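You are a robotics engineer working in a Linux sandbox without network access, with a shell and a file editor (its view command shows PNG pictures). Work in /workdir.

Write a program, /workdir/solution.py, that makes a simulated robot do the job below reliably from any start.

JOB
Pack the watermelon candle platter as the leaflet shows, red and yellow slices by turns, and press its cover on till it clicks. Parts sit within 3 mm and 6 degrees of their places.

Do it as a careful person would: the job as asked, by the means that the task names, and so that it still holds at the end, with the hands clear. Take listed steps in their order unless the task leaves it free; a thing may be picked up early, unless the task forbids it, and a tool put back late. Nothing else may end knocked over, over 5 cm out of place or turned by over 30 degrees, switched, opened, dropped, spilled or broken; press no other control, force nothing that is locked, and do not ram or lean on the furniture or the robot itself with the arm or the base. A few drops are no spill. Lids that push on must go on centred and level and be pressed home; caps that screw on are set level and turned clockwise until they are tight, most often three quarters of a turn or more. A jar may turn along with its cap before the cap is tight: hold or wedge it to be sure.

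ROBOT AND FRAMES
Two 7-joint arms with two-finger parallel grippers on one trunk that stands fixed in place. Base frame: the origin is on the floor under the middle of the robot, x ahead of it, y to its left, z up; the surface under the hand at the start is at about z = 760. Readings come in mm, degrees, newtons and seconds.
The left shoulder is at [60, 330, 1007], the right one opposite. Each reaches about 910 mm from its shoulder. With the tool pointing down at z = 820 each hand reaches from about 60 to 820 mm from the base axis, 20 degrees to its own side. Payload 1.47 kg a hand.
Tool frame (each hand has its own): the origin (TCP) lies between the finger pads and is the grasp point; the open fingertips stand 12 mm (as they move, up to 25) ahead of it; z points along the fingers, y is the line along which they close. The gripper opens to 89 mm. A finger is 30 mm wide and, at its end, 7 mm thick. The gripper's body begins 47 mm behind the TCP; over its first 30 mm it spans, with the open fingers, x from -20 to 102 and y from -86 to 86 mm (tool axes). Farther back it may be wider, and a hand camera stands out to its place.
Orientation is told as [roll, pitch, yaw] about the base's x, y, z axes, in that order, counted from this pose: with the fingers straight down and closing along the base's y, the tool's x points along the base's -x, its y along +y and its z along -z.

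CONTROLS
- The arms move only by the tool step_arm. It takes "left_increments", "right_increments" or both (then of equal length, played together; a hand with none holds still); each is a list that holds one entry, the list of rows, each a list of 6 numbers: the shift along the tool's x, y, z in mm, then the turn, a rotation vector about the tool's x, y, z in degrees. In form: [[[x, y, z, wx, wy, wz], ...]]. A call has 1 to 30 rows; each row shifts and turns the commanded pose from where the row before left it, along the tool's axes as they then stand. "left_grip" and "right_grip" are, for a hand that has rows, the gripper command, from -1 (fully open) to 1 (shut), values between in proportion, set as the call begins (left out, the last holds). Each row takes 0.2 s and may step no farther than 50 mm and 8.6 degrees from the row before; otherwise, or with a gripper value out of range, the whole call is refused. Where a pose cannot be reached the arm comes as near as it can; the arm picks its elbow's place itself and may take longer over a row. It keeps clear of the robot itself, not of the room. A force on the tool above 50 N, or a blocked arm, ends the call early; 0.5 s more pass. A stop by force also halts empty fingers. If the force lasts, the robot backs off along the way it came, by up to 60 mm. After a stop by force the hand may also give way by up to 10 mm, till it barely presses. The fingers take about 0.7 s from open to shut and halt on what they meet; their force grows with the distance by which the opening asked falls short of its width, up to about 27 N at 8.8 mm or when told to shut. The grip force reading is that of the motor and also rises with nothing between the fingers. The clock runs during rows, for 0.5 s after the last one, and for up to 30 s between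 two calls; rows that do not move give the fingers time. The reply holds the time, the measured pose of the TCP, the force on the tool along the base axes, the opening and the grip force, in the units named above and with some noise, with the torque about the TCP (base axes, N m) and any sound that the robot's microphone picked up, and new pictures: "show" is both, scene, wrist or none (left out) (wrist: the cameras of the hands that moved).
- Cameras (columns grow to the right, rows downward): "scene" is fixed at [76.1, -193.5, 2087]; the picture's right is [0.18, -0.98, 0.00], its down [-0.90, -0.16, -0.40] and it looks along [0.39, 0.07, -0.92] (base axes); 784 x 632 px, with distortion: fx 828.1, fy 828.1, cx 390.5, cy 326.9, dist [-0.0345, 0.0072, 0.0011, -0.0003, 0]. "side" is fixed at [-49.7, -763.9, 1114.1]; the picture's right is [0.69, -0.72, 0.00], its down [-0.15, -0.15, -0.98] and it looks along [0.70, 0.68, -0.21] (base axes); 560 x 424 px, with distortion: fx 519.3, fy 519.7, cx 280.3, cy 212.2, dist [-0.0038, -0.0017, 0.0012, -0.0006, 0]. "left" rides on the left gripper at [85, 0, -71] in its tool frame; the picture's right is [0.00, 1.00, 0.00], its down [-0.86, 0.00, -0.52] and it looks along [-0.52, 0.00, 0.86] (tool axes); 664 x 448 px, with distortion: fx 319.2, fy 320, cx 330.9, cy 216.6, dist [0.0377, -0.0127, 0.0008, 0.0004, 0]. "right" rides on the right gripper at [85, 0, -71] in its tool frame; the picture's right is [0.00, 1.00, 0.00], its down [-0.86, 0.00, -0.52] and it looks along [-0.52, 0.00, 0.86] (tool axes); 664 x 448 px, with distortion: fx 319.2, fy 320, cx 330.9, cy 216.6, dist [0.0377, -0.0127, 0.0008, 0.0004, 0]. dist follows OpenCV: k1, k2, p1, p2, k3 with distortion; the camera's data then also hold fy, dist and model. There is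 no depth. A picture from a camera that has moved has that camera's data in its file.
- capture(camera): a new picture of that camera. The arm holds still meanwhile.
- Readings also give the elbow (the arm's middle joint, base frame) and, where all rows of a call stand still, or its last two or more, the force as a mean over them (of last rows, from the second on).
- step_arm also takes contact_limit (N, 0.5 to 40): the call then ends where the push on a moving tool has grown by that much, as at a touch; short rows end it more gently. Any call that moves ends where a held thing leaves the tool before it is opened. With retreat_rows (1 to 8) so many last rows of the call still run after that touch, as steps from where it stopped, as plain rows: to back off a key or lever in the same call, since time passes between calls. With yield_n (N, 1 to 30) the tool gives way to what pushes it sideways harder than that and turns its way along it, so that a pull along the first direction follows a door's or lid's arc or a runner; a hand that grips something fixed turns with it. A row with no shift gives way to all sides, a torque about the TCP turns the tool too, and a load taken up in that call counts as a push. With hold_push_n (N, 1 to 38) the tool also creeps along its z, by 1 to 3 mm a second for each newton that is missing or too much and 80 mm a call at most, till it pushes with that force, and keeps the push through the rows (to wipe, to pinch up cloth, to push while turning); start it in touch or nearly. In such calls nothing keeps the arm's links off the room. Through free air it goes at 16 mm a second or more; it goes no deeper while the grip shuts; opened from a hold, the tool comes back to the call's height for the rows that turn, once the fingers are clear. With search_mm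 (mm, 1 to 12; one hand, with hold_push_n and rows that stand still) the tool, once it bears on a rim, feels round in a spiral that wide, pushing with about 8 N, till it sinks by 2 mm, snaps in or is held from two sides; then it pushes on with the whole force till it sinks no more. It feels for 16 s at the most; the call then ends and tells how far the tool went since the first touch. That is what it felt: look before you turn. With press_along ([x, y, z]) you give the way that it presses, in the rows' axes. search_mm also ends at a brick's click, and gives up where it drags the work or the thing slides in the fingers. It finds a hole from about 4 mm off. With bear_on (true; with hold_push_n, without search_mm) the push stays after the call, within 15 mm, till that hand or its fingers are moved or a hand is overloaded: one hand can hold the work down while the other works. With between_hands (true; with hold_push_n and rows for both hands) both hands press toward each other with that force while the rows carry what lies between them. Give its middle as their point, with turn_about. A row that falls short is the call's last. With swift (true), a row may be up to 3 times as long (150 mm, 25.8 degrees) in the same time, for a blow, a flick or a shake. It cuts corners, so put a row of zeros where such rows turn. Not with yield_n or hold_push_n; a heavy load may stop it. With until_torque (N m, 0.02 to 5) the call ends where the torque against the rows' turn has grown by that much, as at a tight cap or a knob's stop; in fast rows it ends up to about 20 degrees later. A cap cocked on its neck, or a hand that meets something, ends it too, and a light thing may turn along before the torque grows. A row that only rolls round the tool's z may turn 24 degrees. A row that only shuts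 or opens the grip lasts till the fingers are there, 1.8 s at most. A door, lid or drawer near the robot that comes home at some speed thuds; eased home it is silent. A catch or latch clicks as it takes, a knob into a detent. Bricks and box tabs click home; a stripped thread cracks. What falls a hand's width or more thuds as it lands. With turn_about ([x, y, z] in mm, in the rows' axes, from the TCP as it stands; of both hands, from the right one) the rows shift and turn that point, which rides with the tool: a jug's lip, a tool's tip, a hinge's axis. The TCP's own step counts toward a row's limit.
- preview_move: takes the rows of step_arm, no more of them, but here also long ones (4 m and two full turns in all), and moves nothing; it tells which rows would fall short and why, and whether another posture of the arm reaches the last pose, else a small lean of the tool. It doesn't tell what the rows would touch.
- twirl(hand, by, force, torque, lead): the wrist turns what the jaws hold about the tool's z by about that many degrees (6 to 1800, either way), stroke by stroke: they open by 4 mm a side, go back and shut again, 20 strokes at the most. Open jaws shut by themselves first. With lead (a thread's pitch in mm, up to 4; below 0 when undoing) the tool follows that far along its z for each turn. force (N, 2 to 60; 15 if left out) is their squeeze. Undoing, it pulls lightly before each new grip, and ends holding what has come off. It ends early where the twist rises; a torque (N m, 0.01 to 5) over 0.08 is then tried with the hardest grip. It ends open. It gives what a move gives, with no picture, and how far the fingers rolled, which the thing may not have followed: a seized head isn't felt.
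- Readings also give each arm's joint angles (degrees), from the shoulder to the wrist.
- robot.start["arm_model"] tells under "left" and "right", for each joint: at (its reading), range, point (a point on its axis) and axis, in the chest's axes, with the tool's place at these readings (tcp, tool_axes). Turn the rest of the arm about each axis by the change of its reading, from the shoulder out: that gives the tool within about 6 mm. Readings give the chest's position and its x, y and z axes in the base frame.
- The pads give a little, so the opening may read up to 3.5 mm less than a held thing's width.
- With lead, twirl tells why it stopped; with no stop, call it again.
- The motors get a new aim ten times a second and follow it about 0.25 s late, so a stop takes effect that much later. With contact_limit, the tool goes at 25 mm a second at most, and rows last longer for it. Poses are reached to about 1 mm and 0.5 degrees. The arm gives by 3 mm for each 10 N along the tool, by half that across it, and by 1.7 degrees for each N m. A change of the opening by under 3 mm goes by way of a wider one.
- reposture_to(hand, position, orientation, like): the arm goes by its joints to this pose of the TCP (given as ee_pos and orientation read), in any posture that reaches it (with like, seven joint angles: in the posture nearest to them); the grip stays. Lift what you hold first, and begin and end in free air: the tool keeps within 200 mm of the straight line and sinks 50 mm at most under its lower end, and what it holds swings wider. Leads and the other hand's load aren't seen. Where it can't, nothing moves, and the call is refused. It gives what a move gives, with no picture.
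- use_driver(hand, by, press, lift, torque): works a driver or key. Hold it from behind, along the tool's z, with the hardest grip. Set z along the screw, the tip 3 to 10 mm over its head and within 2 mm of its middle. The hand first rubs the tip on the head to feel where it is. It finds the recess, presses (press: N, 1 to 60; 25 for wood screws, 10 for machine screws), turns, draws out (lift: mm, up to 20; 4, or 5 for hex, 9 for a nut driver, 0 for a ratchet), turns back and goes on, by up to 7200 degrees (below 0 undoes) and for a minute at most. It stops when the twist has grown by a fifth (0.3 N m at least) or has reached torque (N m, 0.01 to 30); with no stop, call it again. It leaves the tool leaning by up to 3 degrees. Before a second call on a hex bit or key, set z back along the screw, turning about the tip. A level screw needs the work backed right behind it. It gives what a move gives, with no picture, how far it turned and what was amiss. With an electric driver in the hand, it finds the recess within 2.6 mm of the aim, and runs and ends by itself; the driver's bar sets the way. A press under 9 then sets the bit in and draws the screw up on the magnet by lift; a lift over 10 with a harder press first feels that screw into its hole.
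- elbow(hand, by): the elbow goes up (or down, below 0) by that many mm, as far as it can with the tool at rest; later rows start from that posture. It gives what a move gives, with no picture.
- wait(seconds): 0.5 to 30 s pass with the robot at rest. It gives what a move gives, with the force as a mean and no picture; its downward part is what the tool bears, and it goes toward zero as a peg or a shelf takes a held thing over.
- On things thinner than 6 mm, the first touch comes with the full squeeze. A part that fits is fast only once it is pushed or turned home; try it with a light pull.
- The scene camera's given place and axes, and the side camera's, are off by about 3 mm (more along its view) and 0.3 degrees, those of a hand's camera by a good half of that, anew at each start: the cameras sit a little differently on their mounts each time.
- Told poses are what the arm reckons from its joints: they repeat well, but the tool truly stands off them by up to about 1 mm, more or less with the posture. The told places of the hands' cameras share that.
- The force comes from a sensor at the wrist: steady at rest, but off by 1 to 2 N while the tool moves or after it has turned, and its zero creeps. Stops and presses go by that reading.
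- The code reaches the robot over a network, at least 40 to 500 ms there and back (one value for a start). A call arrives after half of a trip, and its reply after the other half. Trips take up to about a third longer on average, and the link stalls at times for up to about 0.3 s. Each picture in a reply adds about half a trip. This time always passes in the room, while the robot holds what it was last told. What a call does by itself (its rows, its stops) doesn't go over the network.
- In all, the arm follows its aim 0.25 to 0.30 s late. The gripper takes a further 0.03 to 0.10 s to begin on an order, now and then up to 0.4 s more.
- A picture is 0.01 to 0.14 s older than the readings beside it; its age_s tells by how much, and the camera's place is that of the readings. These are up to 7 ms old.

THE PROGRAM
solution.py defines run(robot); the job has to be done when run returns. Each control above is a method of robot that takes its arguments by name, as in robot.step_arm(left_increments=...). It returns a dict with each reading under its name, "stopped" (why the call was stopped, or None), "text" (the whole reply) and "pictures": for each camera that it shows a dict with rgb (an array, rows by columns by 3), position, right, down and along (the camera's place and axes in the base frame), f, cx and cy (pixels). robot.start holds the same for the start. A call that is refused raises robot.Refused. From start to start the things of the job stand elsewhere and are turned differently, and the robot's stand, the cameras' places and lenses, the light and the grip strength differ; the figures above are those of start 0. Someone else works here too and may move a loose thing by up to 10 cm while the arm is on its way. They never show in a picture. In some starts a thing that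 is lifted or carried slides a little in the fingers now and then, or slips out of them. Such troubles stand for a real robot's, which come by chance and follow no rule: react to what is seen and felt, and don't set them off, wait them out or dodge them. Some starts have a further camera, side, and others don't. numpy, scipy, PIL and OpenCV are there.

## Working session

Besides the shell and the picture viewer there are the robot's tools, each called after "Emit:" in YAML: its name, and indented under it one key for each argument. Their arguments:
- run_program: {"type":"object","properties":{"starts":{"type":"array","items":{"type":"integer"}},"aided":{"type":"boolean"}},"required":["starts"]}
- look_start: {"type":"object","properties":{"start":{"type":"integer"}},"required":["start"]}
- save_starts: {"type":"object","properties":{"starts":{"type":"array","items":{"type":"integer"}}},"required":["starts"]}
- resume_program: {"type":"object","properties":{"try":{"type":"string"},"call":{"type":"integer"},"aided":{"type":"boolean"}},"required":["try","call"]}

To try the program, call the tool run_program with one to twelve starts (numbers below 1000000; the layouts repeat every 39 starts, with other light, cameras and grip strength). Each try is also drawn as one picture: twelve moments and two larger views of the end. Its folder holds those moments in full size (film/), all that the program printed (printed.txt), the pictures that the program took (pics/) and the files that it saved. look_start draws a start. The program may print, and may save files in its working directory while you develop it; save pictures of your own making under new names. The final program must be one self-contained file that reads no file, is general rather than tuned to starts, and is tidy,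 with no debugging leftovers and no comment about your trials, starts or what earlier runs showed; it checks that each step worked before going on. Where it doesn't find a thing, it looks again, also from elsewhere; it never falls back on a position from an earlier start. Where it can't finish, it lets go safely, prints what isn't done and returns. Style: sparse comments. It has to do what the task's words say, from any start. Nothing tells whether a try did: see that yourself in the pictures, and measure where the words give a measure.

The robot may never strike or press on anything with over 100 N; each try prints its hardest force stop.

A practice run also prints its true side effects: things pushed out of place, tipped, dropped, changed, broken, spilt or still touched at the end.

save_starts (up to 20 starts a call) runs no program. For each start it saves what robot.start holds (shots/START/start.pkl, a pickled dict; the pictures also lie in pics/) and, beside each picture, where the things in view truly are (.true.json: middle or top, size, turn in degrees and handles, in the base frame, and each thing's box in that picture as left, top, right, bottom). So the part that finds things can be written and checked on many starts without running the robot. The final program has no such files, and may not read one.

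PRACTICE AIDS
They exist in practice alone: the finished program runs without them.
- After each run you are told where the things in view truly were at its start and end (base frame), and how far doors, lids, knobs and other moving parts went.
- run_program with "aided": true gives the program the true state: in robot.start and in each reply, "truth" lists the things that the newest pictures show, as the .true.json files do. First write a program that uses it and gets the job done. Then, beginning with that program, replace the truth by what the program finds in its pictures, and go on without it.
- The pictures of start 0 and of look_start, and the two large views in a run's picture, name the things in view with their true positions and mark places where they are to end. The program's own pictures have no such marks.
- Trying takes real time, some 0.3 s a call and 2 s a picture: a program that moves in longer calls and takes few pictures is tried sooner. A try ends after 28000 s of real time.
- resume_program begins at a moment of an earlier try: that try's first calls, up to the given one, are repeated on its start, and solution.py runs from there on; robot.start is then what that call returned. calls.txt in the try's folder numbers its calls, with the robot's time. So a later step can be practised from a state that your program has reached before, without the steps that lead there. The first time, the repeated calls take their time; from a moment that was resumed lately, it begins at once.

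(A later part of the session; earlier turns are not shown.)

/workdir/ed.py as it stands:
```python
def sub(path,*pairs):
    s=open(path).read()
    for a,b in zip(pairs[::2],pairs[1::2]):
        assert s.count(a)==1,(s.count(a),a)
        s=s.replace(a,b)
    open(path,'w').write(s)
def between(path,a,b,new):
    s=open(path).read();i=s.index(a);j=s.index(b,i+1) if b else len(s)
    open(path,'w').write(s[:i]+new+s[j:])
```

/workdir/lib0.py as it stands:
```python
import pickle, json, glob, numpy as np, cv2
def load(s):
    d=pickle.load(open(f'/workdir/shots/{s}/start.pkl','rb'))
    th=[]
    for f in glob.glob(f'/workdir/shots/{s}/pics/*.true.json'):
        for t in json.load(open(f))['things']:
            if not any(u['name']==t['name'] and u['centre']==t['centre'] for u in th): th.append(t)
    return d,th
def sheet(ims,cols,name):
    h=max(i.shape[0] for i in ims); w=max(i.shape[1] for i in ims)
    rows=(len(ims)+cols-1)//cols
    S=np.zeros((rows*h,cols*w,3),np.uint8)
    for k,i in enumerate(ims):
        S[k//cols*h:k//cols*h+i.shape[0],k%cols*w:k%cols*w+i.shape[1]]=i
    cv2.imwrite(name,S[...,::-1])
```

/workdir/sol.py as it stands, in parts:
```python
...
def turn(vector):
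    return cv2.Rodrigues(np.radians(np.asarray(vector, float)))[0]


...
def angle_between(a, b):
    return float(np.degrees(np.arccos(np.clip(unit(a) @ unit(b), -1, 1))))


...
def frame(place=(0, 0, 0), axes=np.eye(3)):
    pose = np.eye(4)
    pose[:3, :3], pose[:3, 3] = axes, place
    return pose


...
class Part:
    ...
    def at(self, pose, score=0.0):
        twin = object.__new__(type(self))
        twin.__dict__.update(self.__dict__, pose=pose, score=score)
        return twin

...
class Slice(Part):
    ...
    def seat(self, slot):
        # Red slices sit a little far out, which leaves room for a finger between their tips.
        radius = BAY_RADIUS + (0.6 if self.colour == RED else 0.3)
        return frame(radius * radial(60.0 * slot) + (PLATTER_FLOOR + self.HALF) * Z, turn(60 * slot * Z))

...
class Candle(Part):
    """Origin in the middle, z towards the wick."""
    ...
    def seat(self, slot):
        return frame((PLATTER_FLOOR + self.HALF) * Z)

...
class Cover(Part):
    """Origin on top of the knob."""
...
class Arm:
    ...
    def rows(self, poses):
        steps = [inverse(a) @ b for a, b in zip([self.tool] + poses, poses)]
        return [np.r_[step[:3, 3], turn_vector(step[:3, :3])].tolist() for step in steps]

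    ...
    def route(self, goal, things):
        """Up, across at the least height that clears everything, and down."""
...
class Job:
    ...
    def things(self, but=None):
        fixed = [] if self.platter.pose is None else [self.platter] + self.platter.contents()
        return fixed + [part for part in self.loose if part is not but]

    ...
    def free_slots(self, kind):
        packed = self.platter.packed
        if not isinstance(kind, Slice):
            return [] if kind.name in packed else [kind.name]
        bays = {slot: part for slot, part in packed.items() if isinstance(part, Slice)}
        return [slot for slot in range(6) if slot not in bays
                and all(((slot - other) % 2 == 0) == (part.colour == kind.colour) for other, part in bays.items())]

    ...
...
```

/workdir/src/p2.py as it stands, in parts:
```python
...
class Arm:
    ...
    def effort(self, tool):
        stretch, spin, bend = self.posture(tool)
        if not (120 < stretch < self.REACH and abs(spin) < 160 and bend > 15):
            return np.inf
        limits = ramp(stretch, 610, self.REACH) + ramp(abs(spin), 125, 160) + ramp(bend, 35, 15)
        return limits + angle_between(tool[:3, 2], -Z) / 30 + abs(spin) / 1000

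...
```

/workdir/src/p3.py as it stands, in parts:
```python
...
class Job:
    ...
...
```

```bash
    def observe_platter(self, view, others):
        platter, seen = self.platter, None
        if platter.pose is not None:
            if not view.sees(platter, others, 0.35):
                return False
            seen = platter.track(view, others)
        seen = seen or best_of(platter.find(view, others), 0)
        if seen or view is self.overview:
            platter.pose = seen and seen.pose
        platter.score = seen.score if seen else 0.0
        return bool(seen)

    def check_packing(self, view, held):
        """Counts as packed just those parts that are seen to sit in their places."""
        packed = self.platter.packed
        contents = dict(zip(packed, self.platter.contents()))
        for slot, part in contents.items():
            others = [self.platter] + [other for other in contents.values() if other is not part] + self.loose + held
            if view.sees(part, others, 0.5):
                seen = part.track(view, others)
                if seen and self.is_seated(seen, slot):
                    packed[slot] = seen.at(inverse(self.platter.pose) @ seen.pose, seen.score)
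                elif seen:
                    del packed[slot]
                    self.loose.append(seen)
        for part in list(self.loose):
            for slot in self.free_slots(part):
                if not isinstance(part, Cover) and self.is_seated(part, slot):
                    packed[slot] = part.at(inverse(self.platter.pose) @ part.pose, part.score)
                    self.loose.remove(part)

    def look(self, arm):
        view = arm.look()
        if arm.load:
            self.check_load(arm, view)
        self.observe(view)

    def check_load(self, arm, view):
        """Measures how the load sits in the fingers."""
        part, axes = arm.held(), arm.tool[:3, :3]
        spread = [8, 0.5, 8, 1, 10, 1.5]
        fits = [refine(view, part, part.pose, spread, 2.5, axes=axes, share=0.5)]
        if fits[0].score < 0.85:
            poses = [turned(part.pose, turn(angle * axes[:, 1])) for angle in range(-40, 41, 10)]
            poses = search(view, part, poses, 16, 1.5, plane=axes.T[::2])
            fits += [refine(view, part, pose, spread, 2.5, axes=axes, share=0.5) for pose in poses[:3]]
        seen = best_of(fits, part.least_score)
        if not seen:
            raise Setback(f"the {part.name} does not sit in the fingers as it should")
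        arm.load = seen.at(inverse(arm.tool) @ seen.pose, seen.score)

    def lacking(self):
        return self.platter.pose is None or self.unseen(self.due()) > 0

    def survey(self):
        """Looks over the table from above, and then with each hand for what is still missing."""
        for arm in self.arms:
            arm.park(self.things())
        picture = self.robot.capture(camera="scene")["pictures"]["scene"]
        axes = Rotation.from_matrix(np.transpose([picture[key] for key in ("right", "down", "along")])).as_matrix()
        self.overview = View(picture, frame(picture["position"], axes))
        self.observe(self.overview)
        for x, y in ((500, 80), (480, 300), (330, 200), (500, -80), (450, -320), (330, -200)):
            if self.lacking():
                arm = self.arms[y < 0]
                self.travel(arm, arm.upright(np.array([x, y, TABLE + 210])) @ frame(axes=turn(20 * Y)))
                self.look(arm)

    # Planning

    def stances(self, part, things, slack=(0,)):
        """For each arm and hold that works on a part at its pose, the best way to stand there."""
        floor = min(TABLE + BOARD, max(part.corners()[:, 2].min(), TABLE) + 2)
        shapes = [(gap, hand_points(part.width + gap)) for gap in (14, 7)]
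        found = {}
        for arm, (index, hold) in itertools.product(self.arms, enumerate(part.holds)):
            options = []
            for twist, angle in itertools.product(part.twists, slack):
                tool = part.pose @ twist @ hold
                tool = turned(tool, turn(angle * tool[:3, 0]), part.pose[:3, 3])
                options.append((arm.effort(shifted(tool, 30 * Z)) + (angle / 9) ** 2 + index / 40, tool))
            for cost, tool in sorted(options, key=lambda option: option[0]):
                if cost < np.inf and (arm, index) not in found:
                    for gap, points in shapes:
                        if clearance(apply(tool, points), things, floor) > -0.3:
                            found[arm, index] = Stance(cost + (gap < 14) / 2, tool, part.width + gap)
                            break
        return found

    def puts(self, kind, slot):
        fixed = [self.platter] + self.platter.contents()
        return self.stances(kind.at(self.platter.pose @ kind.seat(slot)), fixed)

    def picks(self, part):
        return self.stances(part, self.things(but=part), (0, -9, 9, -18, 18) if isinstance(part, Slice) else (0,))

    def best_move(self, part, picks, puts=(), slot=None):
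        """The cheapest way straight to the slot, else to a free spot for a new grip."""
        moves = [Move(BLOCKED_COST, part, None, None, None, None)]
        for (arm, index), pick in picks.items():
            moves.append(Move(pick.cost + STAGING_COST, part, arm, part.holds[index], pick, None))
            if (arm, index) in puts:
                moves.append(moves[-1]._replace(cost=pick.cost + puts[arm, index].cost, slot=slot))
        return min(moves, key=lambda move: move.cost)

    def plan(self):
        """The next move; slices are shared out among the bays so that all of them go in with least effort."""
        due = self.due()
        parts = [part for part in self.loose if type(part) is type(due)]
        puts = {slot: self.puts(due, slot) for slot in {slot for part in parts for slot in self.free_slots(part)}}
        choices = []
        for part in parts:
            picks = self.picks(part)
            choices.append({slot: self.best_move(part, picks, puts[slot], slot) for slot in self.free_slots(part)})

        def by_turns(slots):
            return (all(slot in choice for slot, choice in zip(slots, choices))
                    and (len(slots) == 1 or len({(slot + part.colour) % 2 for slot, part in zip(slots, parts)}) == 1))

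        ways = [[choice[slot] for slot, choice in zip(slots, choices)]
                for slots in itertools.permutations(puts, len(parts)) if by_turns(slots)]
        way = min(ways, key=lambda moves: sum(move.cost for move in moves))
        move = min((move for move in way if move.part.name == due.name), key=self.urgency)
        return move if move.arm else self.make_room(move.part)

    def urgency(self, move):
        return move.cost + (apart(move.arm.tool, move.part.pose) / 100 if move.arm else 0)

    def make_room(self, part):
        for other in sorted(self.loose, key=lambda other: apart(other.pose, part.pose)):
            move = self.best_move(other, self.picks(other))
            if move.arm and other.distance(part.pose[:3, 3]) < 50:
                return move
        raise Setback(f"no hand can get at the {part.name}")

    def free_spots(self, radius):
        """Level, empty places among the things of the job, where the table is known to be."""
        view = self.overview
        places, plan, framed = view.from_above(np.dstack([view.rg, view.gb, view.light / 4]), TABLE + 4)
        plan = cv2.blur(plan, (3, 3))
        disc = cv2.getStructuringElement(cv2.MORPH_ELLIPSE, (2 * int((radius + 12) / 3) + 1,) * 2)
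        even = framed & (cv2.morphologyEx(plan, cv2.MORPH_GRADIENT, disc).max(-1) < 0.1)
        hull = cv2.convexHull(np.array(self.on_table, np.float32))
        spots = []
        for place in places[::2, ::2][even[::2, ::2]]:
            if (cv2.pointPolygonTest(hull, place[:2], False) >= 0
                    and all(np.linalg.norm(place - spot) > 45 for spot in spots)
                    and all(thing.distance(place + 10 * Z) > radius + 28 for thing in self.things())):
                spots.append(place)
        return spots

    # Handling

    def travel(self, arm, goal):
        for other in self.arms:
            if other is not arm:
                other.park(self.things())
        arm.travel(goal, self.things())

    def pick_up(self, move):
        """Looks twice on the way down and grips; False if the part is not where the plan took it to be."""
        arm, part = move.arm, move.part
        planned = part.pose
        stance = inverse(planned) @ move.pick.tool
        self.travel(arm, move.pick.tool @ frame(-60 * Z))
        self.look(arm)
        if part not in self.loose or differ(planned, part.pose, 20, 6):
            return False
        arm.set_opening(move.pick.opening)
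        planned = part.pose
        arm.go(planned @ stance @ frame(-28 * Z), 10)
        self.look(arm)
        if part not in self.loose or differ(planned, part.pose, 6, 6):
            self.withdraw(arm)
            return False
        goal = part.pose @ stance
        arm.go(goal @ frame(-20 * Z), 4)
        for short in (6, 0):
            if not arm.go(goal @ frame(-short * Z), 4, contact_limit=5):
                break
        if differ(arm.tool, goal, 3, 3):
            raise Setback(f"the fingers met something beside the {part.name}")
        arm.settle(goal)
        arm.set_opening(part.width - 10)
        if abs(arm.opening - part.width) > 3:
            raise Setback(f"the fingers did not close squarely on the {part.name}")
        self.loose.remove(part)
        arm.load = part.at(inverse(move.hold))
        self.origin = part.pose
        arm.go(shifted(arm.tool, 22 * Z), 6)
        return True

    def release(self, arm):
        part, arm.load = arm.held(), None
        self.loose.append(part)
        arm.go(shifted(arm.tool, np.clip(0.25 * arm.push, 0, 8) * Z))
        arm.set_opening(part.width + 8)
        self.withdraw(arm)

    def withdraw(self, arm):
        arm.go(arm.within_reach(shifted(arm.tool, 25 * Z - 8 * arm.tool[:3, 2])), 8)
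        arm.go(arm.within_reach(shifted(arm.tool, 10 * Z - 25 * arm.tool[:3, 2])))
        arm.set_opening(FULL_OPENING)

    def set_down(self, arm):
        """Puts the load on a free spot, as nearly upright as it will go and turned to suit its next move."""
        load, things = arm.load, self.things()
        points = hand_points(load.width + 8)
        options = []
        for spot in self.free_spots(load.radius) or [self.origin[:3, 3]]:
            for rest, yaw in itertools.product(load.rests, range(0, 360, 30)):
                part = load.at(frame([*spot[:2], 0], turn(yaw * Z) @ rest))
                part.pose = shifted(part.pose, (TABLE + BOARD - part.corners()[:, 2].min()) * Z)
                tool = part.pose @ inverse(load.pose)
                cost = arm.effort(tool) + tilt(part.pose) / 10 + apart(tool, arm.tool) / 200
                if cost < np.inf and clearance(apply(tool, points), things, TABLE) > 10:
                    options.append((cost, part, tool))
        if not options:
            raise Setback(f"there is no free spot for the {load.name}")
        options.sort(key=lambda option: option[0])
        wanted = set() if self.platter.pose is None else {k for s in self.free_slots(load) for k in self.puts(load, s)}
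        tool = next((tool for _, part, tool in options[:80] if wanted & set(self.stances(part, things))), options[0][2])
        self.travel(arm, shifted(tool, 25 * Z))
        self.put_down(arm, 45)

    def put_down(self, arm, depth):
        arm.go(shifted(arm.tool, -depth * Z), 2, contact_limit=4)
        self.release(arm)

    def insert(self, arm, slot):
        name = arm.load.name
        seats = [arm.load.seat(slot) @ twist for twist in arm.load.twists]
        seat = min(seats, key=lambda seat: arm.effort(self.platter.pose @ shifted(seat, 30 * Z) @ inverse(arm.load.pose)))
        aside = 6.0 if isinstance(arm.load, Slice) and {(slot + 1) % 6, (slot - 1) % 6} & set(self.platter.packed) else 0.0

        def aim(x, y, height):
            return self.platter.pose @ seat @ frame([x, y, height]) @ inverse(arm.load.pose)

        def look():
            self.look(arm)
            if not self.platter.score:
                raise Setback("the platter is not where it was")
            if self.due().name != name or slot not in self.free_slots(arm.load):
                raise Setback("the platter is not packed as it was")
            if clearance(apply(aim(0, 0, 0), hand_points(arm.opening)), self.things(), TABLE) < -1:
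                raise Setback(f"the {name} has shifted too far in the fingers")

        for _ in range(4):
            self.travel(arm, aim(aside, 0, arm.load.hover))
            look()
            if not differ(arm.tool, aim(aside, 0, arm.load.hover), 15, 10):
                break
        arm.go(aim(aside, 0, arm.load.hover - 12), 6)
        arm.go(aim(aside, 0, ENTRY + 1), 5, contact_limit=5)
        if aside:
            arm.go(aim(0, 0, ENTRY + 1), 2)
        for x, y in ((0, 0), (0, 0), (0.8, 0), (-0.8, 0), (0, 1), (0, -1)):
            look()
            arm.settle(aim(x, y, ENTRY - 1))
            arm.go(aim(x, y, -1.2), 1.5, contact_limit=4)
            height = (arm.tool - aim(0, 0, 0))[2, 3]
            if self.press_home(arm, height) if isinstance(arm.load, Cover) else height < 2.5:
                self.release(arm)
                self.look(arm)
                return
            arm.go(shifted(arm.tool, max(ENTRY + 2 - height, 4) * Z), 4)
        raise Setback(f"the {name} did not go into its place")

    def press_home(self, arm, height):
        if "heard" not in arm.reply["text"] and height < 7:
            arm.go(shifted(arm.tool, -12 * Z), 1, contact_limit=20)
        self.closed = "snap" in arm.reply["text"]
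        return self.closed

    def advance(self):
        if self.lacking():
            self.survey()
        if self.platter.pose is None or not self.loose_of(self.due()):
            raise Setback(f"the {'platter' if self.platter.pose is None else self.due().name} is nowhere to be seen")
        self.on_table += [thing.pose[:2, 3] for thing in self.things()]
        move = self.plan()
        if self.pick_up(move):
            if move.slot is None:
                self.look(move.arm)
                self.set_down(move.arm)
            else:
                self.insert(move.arm, move.slot)

    def free_hands(self):
        for arm in self.arms:
            if arm.load:
                try:
                    self.set_down(arm)
                except (Setback, self.robot.Refused):
                    if arm.load:
                        self.put_down(arm, arm.held().corners()[:, 2].min() - TABLE + 3)
            if arm.opening < FULL_OPENING - 2:
                arm.set_opening(arm.opening + 6)
                self.withdraw(arm)

    def run(self):
        self.on_table = []
        upset = False
        for _ in range(40):
            try:
                if upset:
                    self.free_hands()
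                    self.survey()
                    upset = False
                self.advance()
            except (Setback, self.robot.Refused) as setback:
                print(f"Setback: {setback}")
                upset = True
            if self.closed:
                break
        self.free_hands()
        for arm in self.arms:
            arm.park(self.things())
        undone = [f"{self.left_to_pack(kind)} x {kind.name}" for kind in self.kinds if self.left_to_pack(kind)]
        print("Not done: " + ", ".join(undone) if undone else "The platter is packed and its cover has clicked on.")


def run(robot):
    Job(robot).run()
E
cat > src/dev.py <<'E'
# ---- dev harness
import sys, time, pickle, traceback
np.set_printoptions(precision=1, suppress=True, linewidth=200)
_log = None
def L(*a):
    print(*a, file=_log)
def _ps(p):
    return '%s %s y%.1f t%.1f s%.2f' % (p.name[:3], p.pose[:3, 3], heading(p.pose[:3, 0]), tilt(p.pose), p.score)
def _d(a, b):
    e = inverse(a) @ b
    return np.r_[e[:3, 3], turn_vector(e[:3, :3])]
class _Robot:
    def __init__(s, r):
        s.r, s.start, s.Refused, s.n, s.pic, s.t = r, r.start, r.Refused, 0, None, 0
    def __getattr__(s, name):
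        def call(**k):
            s.n += 1
            if HOOK: HOOK(s, name, k)
            try: o = getattr(s.r, name)(**k)
            except s.Refused as e:
                L('  #%d %s REFUSED %s' % (s.n, name, e)); raise
            h = 'left' if 'left_increments' in k or k.get('hand') == 'left' else 'right'
            x = [l[:150] for l in o['text'].split('\n') if not l.startswith(('left_', 'right_', 'chest', 'time', 'every row', 'picture'))]
            s.t = o.get('time', s.t)
            if name == 'preview_move':
                if x: L('  #%d preview' % s.n, x)
            elif h + '_ee_pos' in o:
                L('  #%d %s %s n%d' % (s.n, name[:4], h[0], len(k.get(h + '_increments', [[]])[0])), o[h + '_ee_pos'], o[h + '_orientation'], 'F', o[h + '_force'], 'w', o[h + '_width'], 'q', np.round(o[h + '_joint angles'][4:]), 't', o['time'], x or '')
            if o.get('pictures'): s.pic = o
            return o
        return call
HOOK = None
_looks = []
def _st(p): return (p.name, p.pose, p.score)
def _wrap(cls, name, before=None, after=None):
    f = getattr(cls, name)
    def g(self, *a, **k):
        if before: before(self, *a)
        o = f(self, *a, **k)
        if after: after(self, o, *a)
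        return o
    setattr(cls, name, g)
def _save(j, view, arm=None):
    o = j.robot.pic; (cam, p), = o['pictures'].items()
    _looks.append(dict(n=j.robot.n, cam=cam, pic={k: v for k, v in p.items() if k != 'rgb'}, png=cv2.imencode('.png', p['rgb'])[1], pose=frame(view.eye, view.axes),
        tool=arm and arm.tool, opening=arm and arm.opening, load=arm and arm.load and _st(arm.load), loose=[_st(p) for p in j.loose], platter=j.platter.pose,
        packed={k: _st(p) for k, p in j.platter.packed.items()}, truth=o.get('truth')))
def _obs0(j, view):
    j._t = time.process_time()
    if view is j.overview: _save(j, view)
def _obs1(j, o, view):
    L('LOOK %d (#%d) %.1fs' % (len(_looks) - 1, j.robot.n, time.process_time() - j._t), _ps(j.platter) if j.platter.pose is not None else None)
    L('   loose', ' | '.join(_ps(p) for p in j.loose))
    if j.platter.packed: L('   packed', ' | '.join('%s %s s%.2f' % (str(k)[:1], _d(p.seat(k), p.pose), p.score) for k, p in j.platter.packed.items()))
    T = j.robot.pic.get('truth')
    if T: L('   truth', ' | '.join('%s %s y%s t%s' % (t['name'][:8], t['centre'], t.get('yaw'), t.get('tilt')) for t in T if t['name'].endswith(('candle', 'cover', 'platter'))))
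_wrap(Job, 'observe', _obs0, _obs1)
_wrap(Arm, 'look', after=lambda a, v: _save(_job, v, a))
def _cl0(j, a, v): a._old = a.load.pose
_wrap(Job, 'check_load', _cl0, lambda j, o, a, v: L('LOAD', a.load.name, 'shift', (a.load.pose - a._old)[:3, 3], 'turn', turn_vector(a.load.pose[:3, :3] @ a._old[:3, :3].T), 's%.2f' % a.load.score))
_wrap(Job, 'plan', after=lambda j, m: L('PLAN', _ps(m.part), m.arm.side, 'lean %d' % round(angle_between(m.hold[:3, 2], -Z)), 'open', m.pick.opening, 'slot', m.slot, 'cost %.1f' % m.cost))
for _n in ('insert', 'set_down', 'release', 'survey', 'free_hands'):
    _wrap(Job, _n, before=lambda j, *a, n=_n: L(n.upper()))
_init = Setback.__init__
Setback.__init__ = lambda s, m: (L('SETBACK', m), _init(s, m))[1]
def run(robot):
    global _log, _job
    _log = open('log.txt', 'w', buffering=1)
    t0 = time.time()
    try:
        _job = Job(_Robot(robot))
        L('calib', [(a.camera[:3, 3] - CAMERA_PLACE, round(a.camera_score, 2)) for a in _job.arms])
        _job.run()
    except Exception:
        L(traceback.format_exc()); print(traceback.format_exc()[-600:])
    finally:
        pickle.dump(_looks, open('looks.pkl', 'wb'))
        L('END calls', _job.robot.n, 'looks', len(_looks), 'cpu %d real %d' % (time.process_time(), time.time() - t0))
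E
cat > build.py <<'E'
import sys
parts=['p1','p2','p3']
src='\n\n'.join(open(f'/workdir/src/{p}.py').read() for p in parts)
open('/workdir/sol.py','w').write(src)
for p in sys.argv[1:]: src+='\n\n'+open(f'/workdir/src/{p}.py').read()
compile(src,'solution.py','exec')
open('/workdir/solution.py','w').write(src)
print(src.count('\n'),'lines')
E
sed -i 's/for _ in range(40):/for _ in range(16):/' src/p3.py; python3 build.py dev && python3 -c "import sol"
```

```text
1310 lines
```

```bash
cd /workdir && export OMP_NUM_THREADS=1 OPENBLAS_NUM_THREADS=1 && cat > tp.py <<'E'
import sys,time
from sol import *
from lib0 import load
class R: Refused=KeyError
def mk(s):
    d,th=load(s);r=R();r.start=d;Arm.calibrate=lambda *a:None;j=Job(r)
    for t in th:
        n=t['name']
        if n in('red slice candle','yellow slice candle'): j.loose.append(j.kinds[n[0]=='y'].at(frame(t['centre'],turn(t['yaw']*Z))))
        if n=='round white candle': j.loose.append(Candle().at(frame(t['centre'],turn(t['tilt']*X))))
        if n=='clear platter cover': j.loose.append(Cover().at(frame(t['centre']+44.3*Z)))
        if n=='round gift platter': j.platter.pose=frame([*t['centre'][:2],760],turn(t['yaw']*Z))
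    return j
if __name__=='__main__':
  for s in eval(sys.argv[1]):
    j=mk(s);o='';t0=time.time()
    for k in range(8):
        try:m=j.plan()
        except Setback as e: o+=str(e);break
        slot=m.slot if m.slot is not None else j.free_slots(m.part)[0]
        o+=' %s%s%d:%.1f'%(m.part.name[0],m.arm.side[0].upper(),round(angle_between(m.hold[:3,2],-Z)),m.cost)
        P=m.arm.route(m.pick.tool@frame(-60*Z),j.things());rows=np.array(m.arm.rows(P))
        assert np.linalg.norm(rows[:,:3],axis=1).max()<50 and np.linalg.norm(rows[:,3:],axis=1).max()<8.6
        j.loose.remove(m.part);j.platter.packed[slot]=m.part.at(m.part.seat(slot))
    print(s,o,'%.1fs'%(time.time()-t0))
E
python3 tp.py 'range(39)'
```

```text
0  rR0:0.1 rR0:0.1 rL15:1.2 yR0:0.1 yL0:0.3 yR0:1.6 wR0:0.0 cR0:0.0 0.6s
1  rL0:0.2 rL0:0.0 rR0:0.1 yL0:0.1 yL0:0.1 yR0:0.1 wL0:0.0 cR0:0.0 0.6s
2  rL0:0.0 rL0:0.2 rR0:0.1 yR0:0.1 yL0:0.0 yL0:0.1 wR0:0.0 cR0:0.0 0.6s
3  rL0:0.1 rL0:0.6 rL0:1.0 yL0:0.1 yL15:1.4 yL0:0.1 wL0:0.0 cR0:0.9 0.6s
4  rL0:1.0 rL30:2.7 rR15:2.5 yL15:1.3 yR15:1.2 yL15:1.2 wR0:0.1 cR0:0.3 0.6s
5  rL0:0.1 rL0:0.1 rL0:0.1 yL0:0.2 yL0:0.1 yL0:0.1 wR0:0.0 cR0:0.0 0.6s
6  rR0:0.6 rR0:1.5 rR15:2.5 yR0:0.9 yL15:2.0 yL15:2.1 wR0:0.0 cR0:0.0 0.5s
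7  rL0:0.1 rL0:0.1 rR0:0.1 yL0:0.1 yL0:0.2 yR0:0.0 wR0:0.0 cR0:0.0 0.5s
8  rR0:0.1 rL0:0.7 rL0:0.1 yR0:0.2 yL0:0.0 yL0:0.1 wL0:0.0 cR0:0.0 0.6s
9  rL0:0.1 rR0:0.2 rR0:0.8 yL0:0.1 yR0:0.4 yR0:0.1 wR0:0.0 cR0:0.0 0.6s
10  rL0:0.1 rR0:0.1 rR0:0.1 yL0:0.0 yR0:0.1 yR0:0.1 wR0:0.0 cR0:0.0 0.6s
11  rR0:0.1 rL0:0.7 rR0:0.4 yL0:0.8 yL0:0.2 yR0:0.2 wR0:0.0 cR0:0.0 0.6s
12  rL0:0.1 rL0:0.1 rL0:0.1 yL0:0.1 yL0:0.2 yR0:0.1 wR0:0.0 cR0:0.0 0.5s
13  rL0:0.0 rR0:0.1 rR0:0.2 yR0:0.1 yL0:0.1 yR0:0.1 wR0:0.0 cR0:0.0 0.5s
14  rL0:0.1 rL0:0.1 rL0:0.2 yL0:0.4 yL0:0.0 yL0:0.2 wR0:0.6 cR0:0.8 0.5s
15  rL0:0.1 rL0:0.1 rR0:0.1 yL0:0.1 yL0:0.0 yL0:0.2 wL0:0.0 cR0:0.0 0.6s
16  rL0:0.1 rL0:0.2 rL0:0.1 yL0:0.1 yL0:0.1 yR0:0.1 wR65:21.0 cR0:0.0 0.6s
17  rL0:0.1 rL0:0.1 rR15:1.2 yR0:0.1 yL0:0.2 yL15:1.7 wR0:0.0 cR0:0.0 0.5s
18  rL0:0.2 rL0:0.1 rL0:0.1 yL0:0.0 yR0:0.1 yL0:0.1 wL0:0.0 cR0:0.0 0.5s
19  rL0:0.1 rL0:0.1 rR0:0.1 yL0:0.1 yL0:0.1 yR0:0.1 wL0:0.0 cR0:0.0 0.6s
20  rL0:0.2 rL0:0.1 rR0:0.1 yL0:0.1 yL0:0.0 yR0:0.2 wL0:0.0 cR0:0.0 0.6s
21  rL0:0.0 rL0:0.2 rL0:0.2 yL0:0.1 yL0:0.1 yR0:0.0 wL0:0.0 cR0:0.0 0.6s
22  rL0:0.1 rL0:0.1 rR0:0.1 yL0:0.1 yL0:0.0 yR0:0.1 wR0:0.0 cR0:0.0 0.6s
23  rL0:0.5 rR15:1.4 rR0:1.0 yL0:0.1 yR0:0.1 yR15:2.2 wR0:0.0 cR0:0.0 0.5s
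24  rL0:0.2 rL0:0.1 rL0:0.1 yL0:0.1 yL0:0.7 yL0:0.1 wL0:0.0 cL25:1.8 0.5s
25  rL0:0.4 rL0:0.2 rL0:0.8 yL0:0.0 yR0:0.2 yL0:0.3 wL0:0.0 cR0:0.0 0.5s
26  rL0:0.1 rL0:0.1 rR0:0.1 yL0:0.0 yL0:0.2 yR0:0.1 wL0:0.0 cR0:0.0 0.6s
27  rL0:0.1 rL0:0.1 rL0:0.5 yL0:0.1 yL0:0.3 yL0:0.1 wL0:0.0 cR0:0.7 0.5s
28  rL0:0.2 rR0:0.2 rR0:0.2 yR0:0.2 yL0:0.2 yR0:0.3 wR0:0.0 cR0:0.0 0.5s
29  rL0:0.1 rL0:0.1 rL15:1.6 yL0:0.0 yL0:0.2 yR0:0.6 wR0:0.6 cR0:0.8 0.5s
30  rR15:1.2 rR0:1.5 rL30:4.0 yR15:1.4 yL15:1.7 yL15:1.3 wR0:0.5 cR0:0.7 0.5s
31  rL0:0.1 rL0:0.1 rR0:0.1 yL0:0.1 yL0:0.1 yR0:0.1 wR0:0.0 cR0:0.0 0.5s
32  rL0:0.2 rL0:0.5 rL0:0.1 yL0:0.1 yL0:0.1 yL0:0.3 wL0:0.0 cL25:1.8 0.6s
33  rR0:0.2 rL0:0.1 rR0:0.1 yL0:0.1 yR0:0.2 yL0:0.2 wR0:0.0 cR0:0.0 0.5s
34  rL0:0.1 rL0:0.1 rL0:0.1 yL0:0.2 yL0:0.0 yL0:0.2 wL0:0.0 cR0:0.0 0.6s
35  rL0:0.1 rR0:0.1 rR0:0.1 yL0:0.1 yL0:0.1 yL0:0.1 wL0:0.0 cR0:0.0 0.6s
36  rL0:0.1 rR0:0.1 rL0:0.1 yL0:0.0 yR0:0.2 yL0:0.1 wL0:0.0 cR0:0.0 0.5s
37  rL0:0.2 rR0:0.3 rL15:1.3 yL0:0.1 yR0:0.3 yL0:0.1 wR65:21.0 cR0:0.0 0.6s
38  rL0:0.2 rL0:0.6 rL15:1.2 yL0:0.1 yR15:1.9 yL0:0.6 wL0:0.0 cR25:1.8 0.5s
```

```bash
cd /workdir && export OMP_NUM_THREADS=1 OPENBLAS_NUM_THREADS=1 && cat > e1.py <<'E'
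from ed import *
sub('src/p3.py','def stances(self, part, things, slack=(0,)):','def stances(self, part, things, gaps=(0,), slack=(0,)):',
'for gap in (14, 7)]','for gap in gaps]','cost + (gap < 14) / 2,','cost + (gap < gaps[0]) / 2,',
'''        return self.stances(part, self.things(but=part), (0, -9, 9, -18, 18) if isinstance(part, Slice) else (0,))''',
'''        slack = (0, -9, 9, -18, 18) if isinstance(part, Slice) else (0,)
        return self.stances(part, self.things(but=part), (14, 7), slack)''')
sub('src/p2.py','+ abs(spin) / 1000','+ (abs(spin) + max(stretch, 400)) / 1000')
E
python3 e1.py; python3 build.py dev; python3 tp.py '3,4,6,17,23,30,38'
```

```text
1311 lines
3  rL0:1.2 rL0:1.6 rL0:2.2 yL0:1.1 yL30:3.6 yL0:1.3 wL0:1.2 cR0:2.1 0.6s
4  rL0:2.2 rL30:3.9 rR15:3.6 yL30:3.9 yL30:4.1 yR30:4.5 wR0:1.1 cR0:1.5 0.6s
6  rR0:1.8 rR0:2.7 rR15:3.8 yR0:2.0 yL30:3.8 yL30:4.0 wR0:1.0 cR0:1.2 0.5s
17  rL0:1.1 rL0:1.3 rR15:2.4 yL0:1.2 yR0:2.3 yL30:4.4 wR0:1.0 cR0:1.1 0.6s
23  rL0:1.7 rR15:2.4 rR0:2.2 yL0:1.2 yR0:1.3 yR30:4.2 wR0:1.0 cR0:1.1 0.6s
30  rR15:2.3 rR0:2.7 rL30:5.3 yR30:3.9 yL30:4.8 yL30:3.9 wR0:1.5 cR0:1.9 0.6s
38  rL0:1.1 rL0:1.8 rL15:2.4 yL0:1.3 yL0:1.8 yR30:4.1 wL0:1.3 cR25:2.9 0.5s
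```

Emit:
run_program:
  starts: [0]
  aided: true

```text
start 0: the program ran to its end; ended at 730 s after 404 calls; force stops 0; side effects: none; picture: runs/007_start0/film.png
truly, at the start (base frame, mm): round gift platter middle [644.0, -106.0, 772.0], turned -95.0 degrees; round white candle middle [499.0, -327.0, 796.0], turned 131.0 degrees; red slice candle middle [489.0, 122.0, 785.0], turned 95.0 degrees; yellow slice candle middle [442.0, 12.0, 781.0], turned -26.0 degrees; red slice candle middle [735.0, 34.0, 783.0], turned 89.0 degrees; yellow slice candle middle [615.0, 133.0, 785.0], turned 15.0 degrees; red slice candle middle [549.0, 30.0, 785.0], turned -80.0 degrees; yellow slice candle middle [699.0, 156.0, 785.0], turned -59.0 degrees; clear platter cover middle [656.0, -343.0, 813.0], turned -117.0 degrees; slice candle board middle [592.0, 104.0, 764.0], turned -89.0 degrees; platter cover board middle [605.0, -361.0, 764.0], turned -93.0 degrees
truly, at the end (base frame, mm): round gift platter middle [644.0, -106.0, 772.0], turned -95.0 degrees; round white candle middle [499.0, -327.0, 796.0], turned 131.0 degrees; red slice candle middle [602.0, -126.0, 790.0], turned -156.0 degrees; yellow slice candle middle [640.0, -153.0, 790.0], turned -94.0 degrees; red slice candle middle [647.0, -60.0, 790.0], turned 84.0 degrees; yellow slice candle middle [606.0, -80.0, 790.0], turned 145.0 degrees; red slice candle middle [682.0, -133.0, 790.0], turned -34.0 degrees; yellow slice candle middle [507.0, -168.0, 776.0], turned -60.0 degrees; clear platter cover middle [656.0, -343.0, 813.0], turned -117.0 degrees; kitchen scale middle [550.0, 680.0, 769.0], turned -90.0 degrees; sponge middle [525.0, -780.0, 776.0]; platter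 cover board middle [605.0, -361.0, 764.0], turned -93.0 degrees
Setback: the red slice slipped out of the fingers
Setback: the yellow slice does not sit in the fingers as it should
Setback: the platter is not where it was
Setback: the yellow slice does not sit in the fingers as it should
Setback: the yellow slice does not sit in the fingers as it should
Setback: the yellow slice does not sit in the fingers as it should
Setback: the yellow slice does not sit in the fingers as it should
Setback: the yellow slice does not sit in the fingers as it should
Not done: 1 x yellow slice, 1 x white candle, 1 x cover
```

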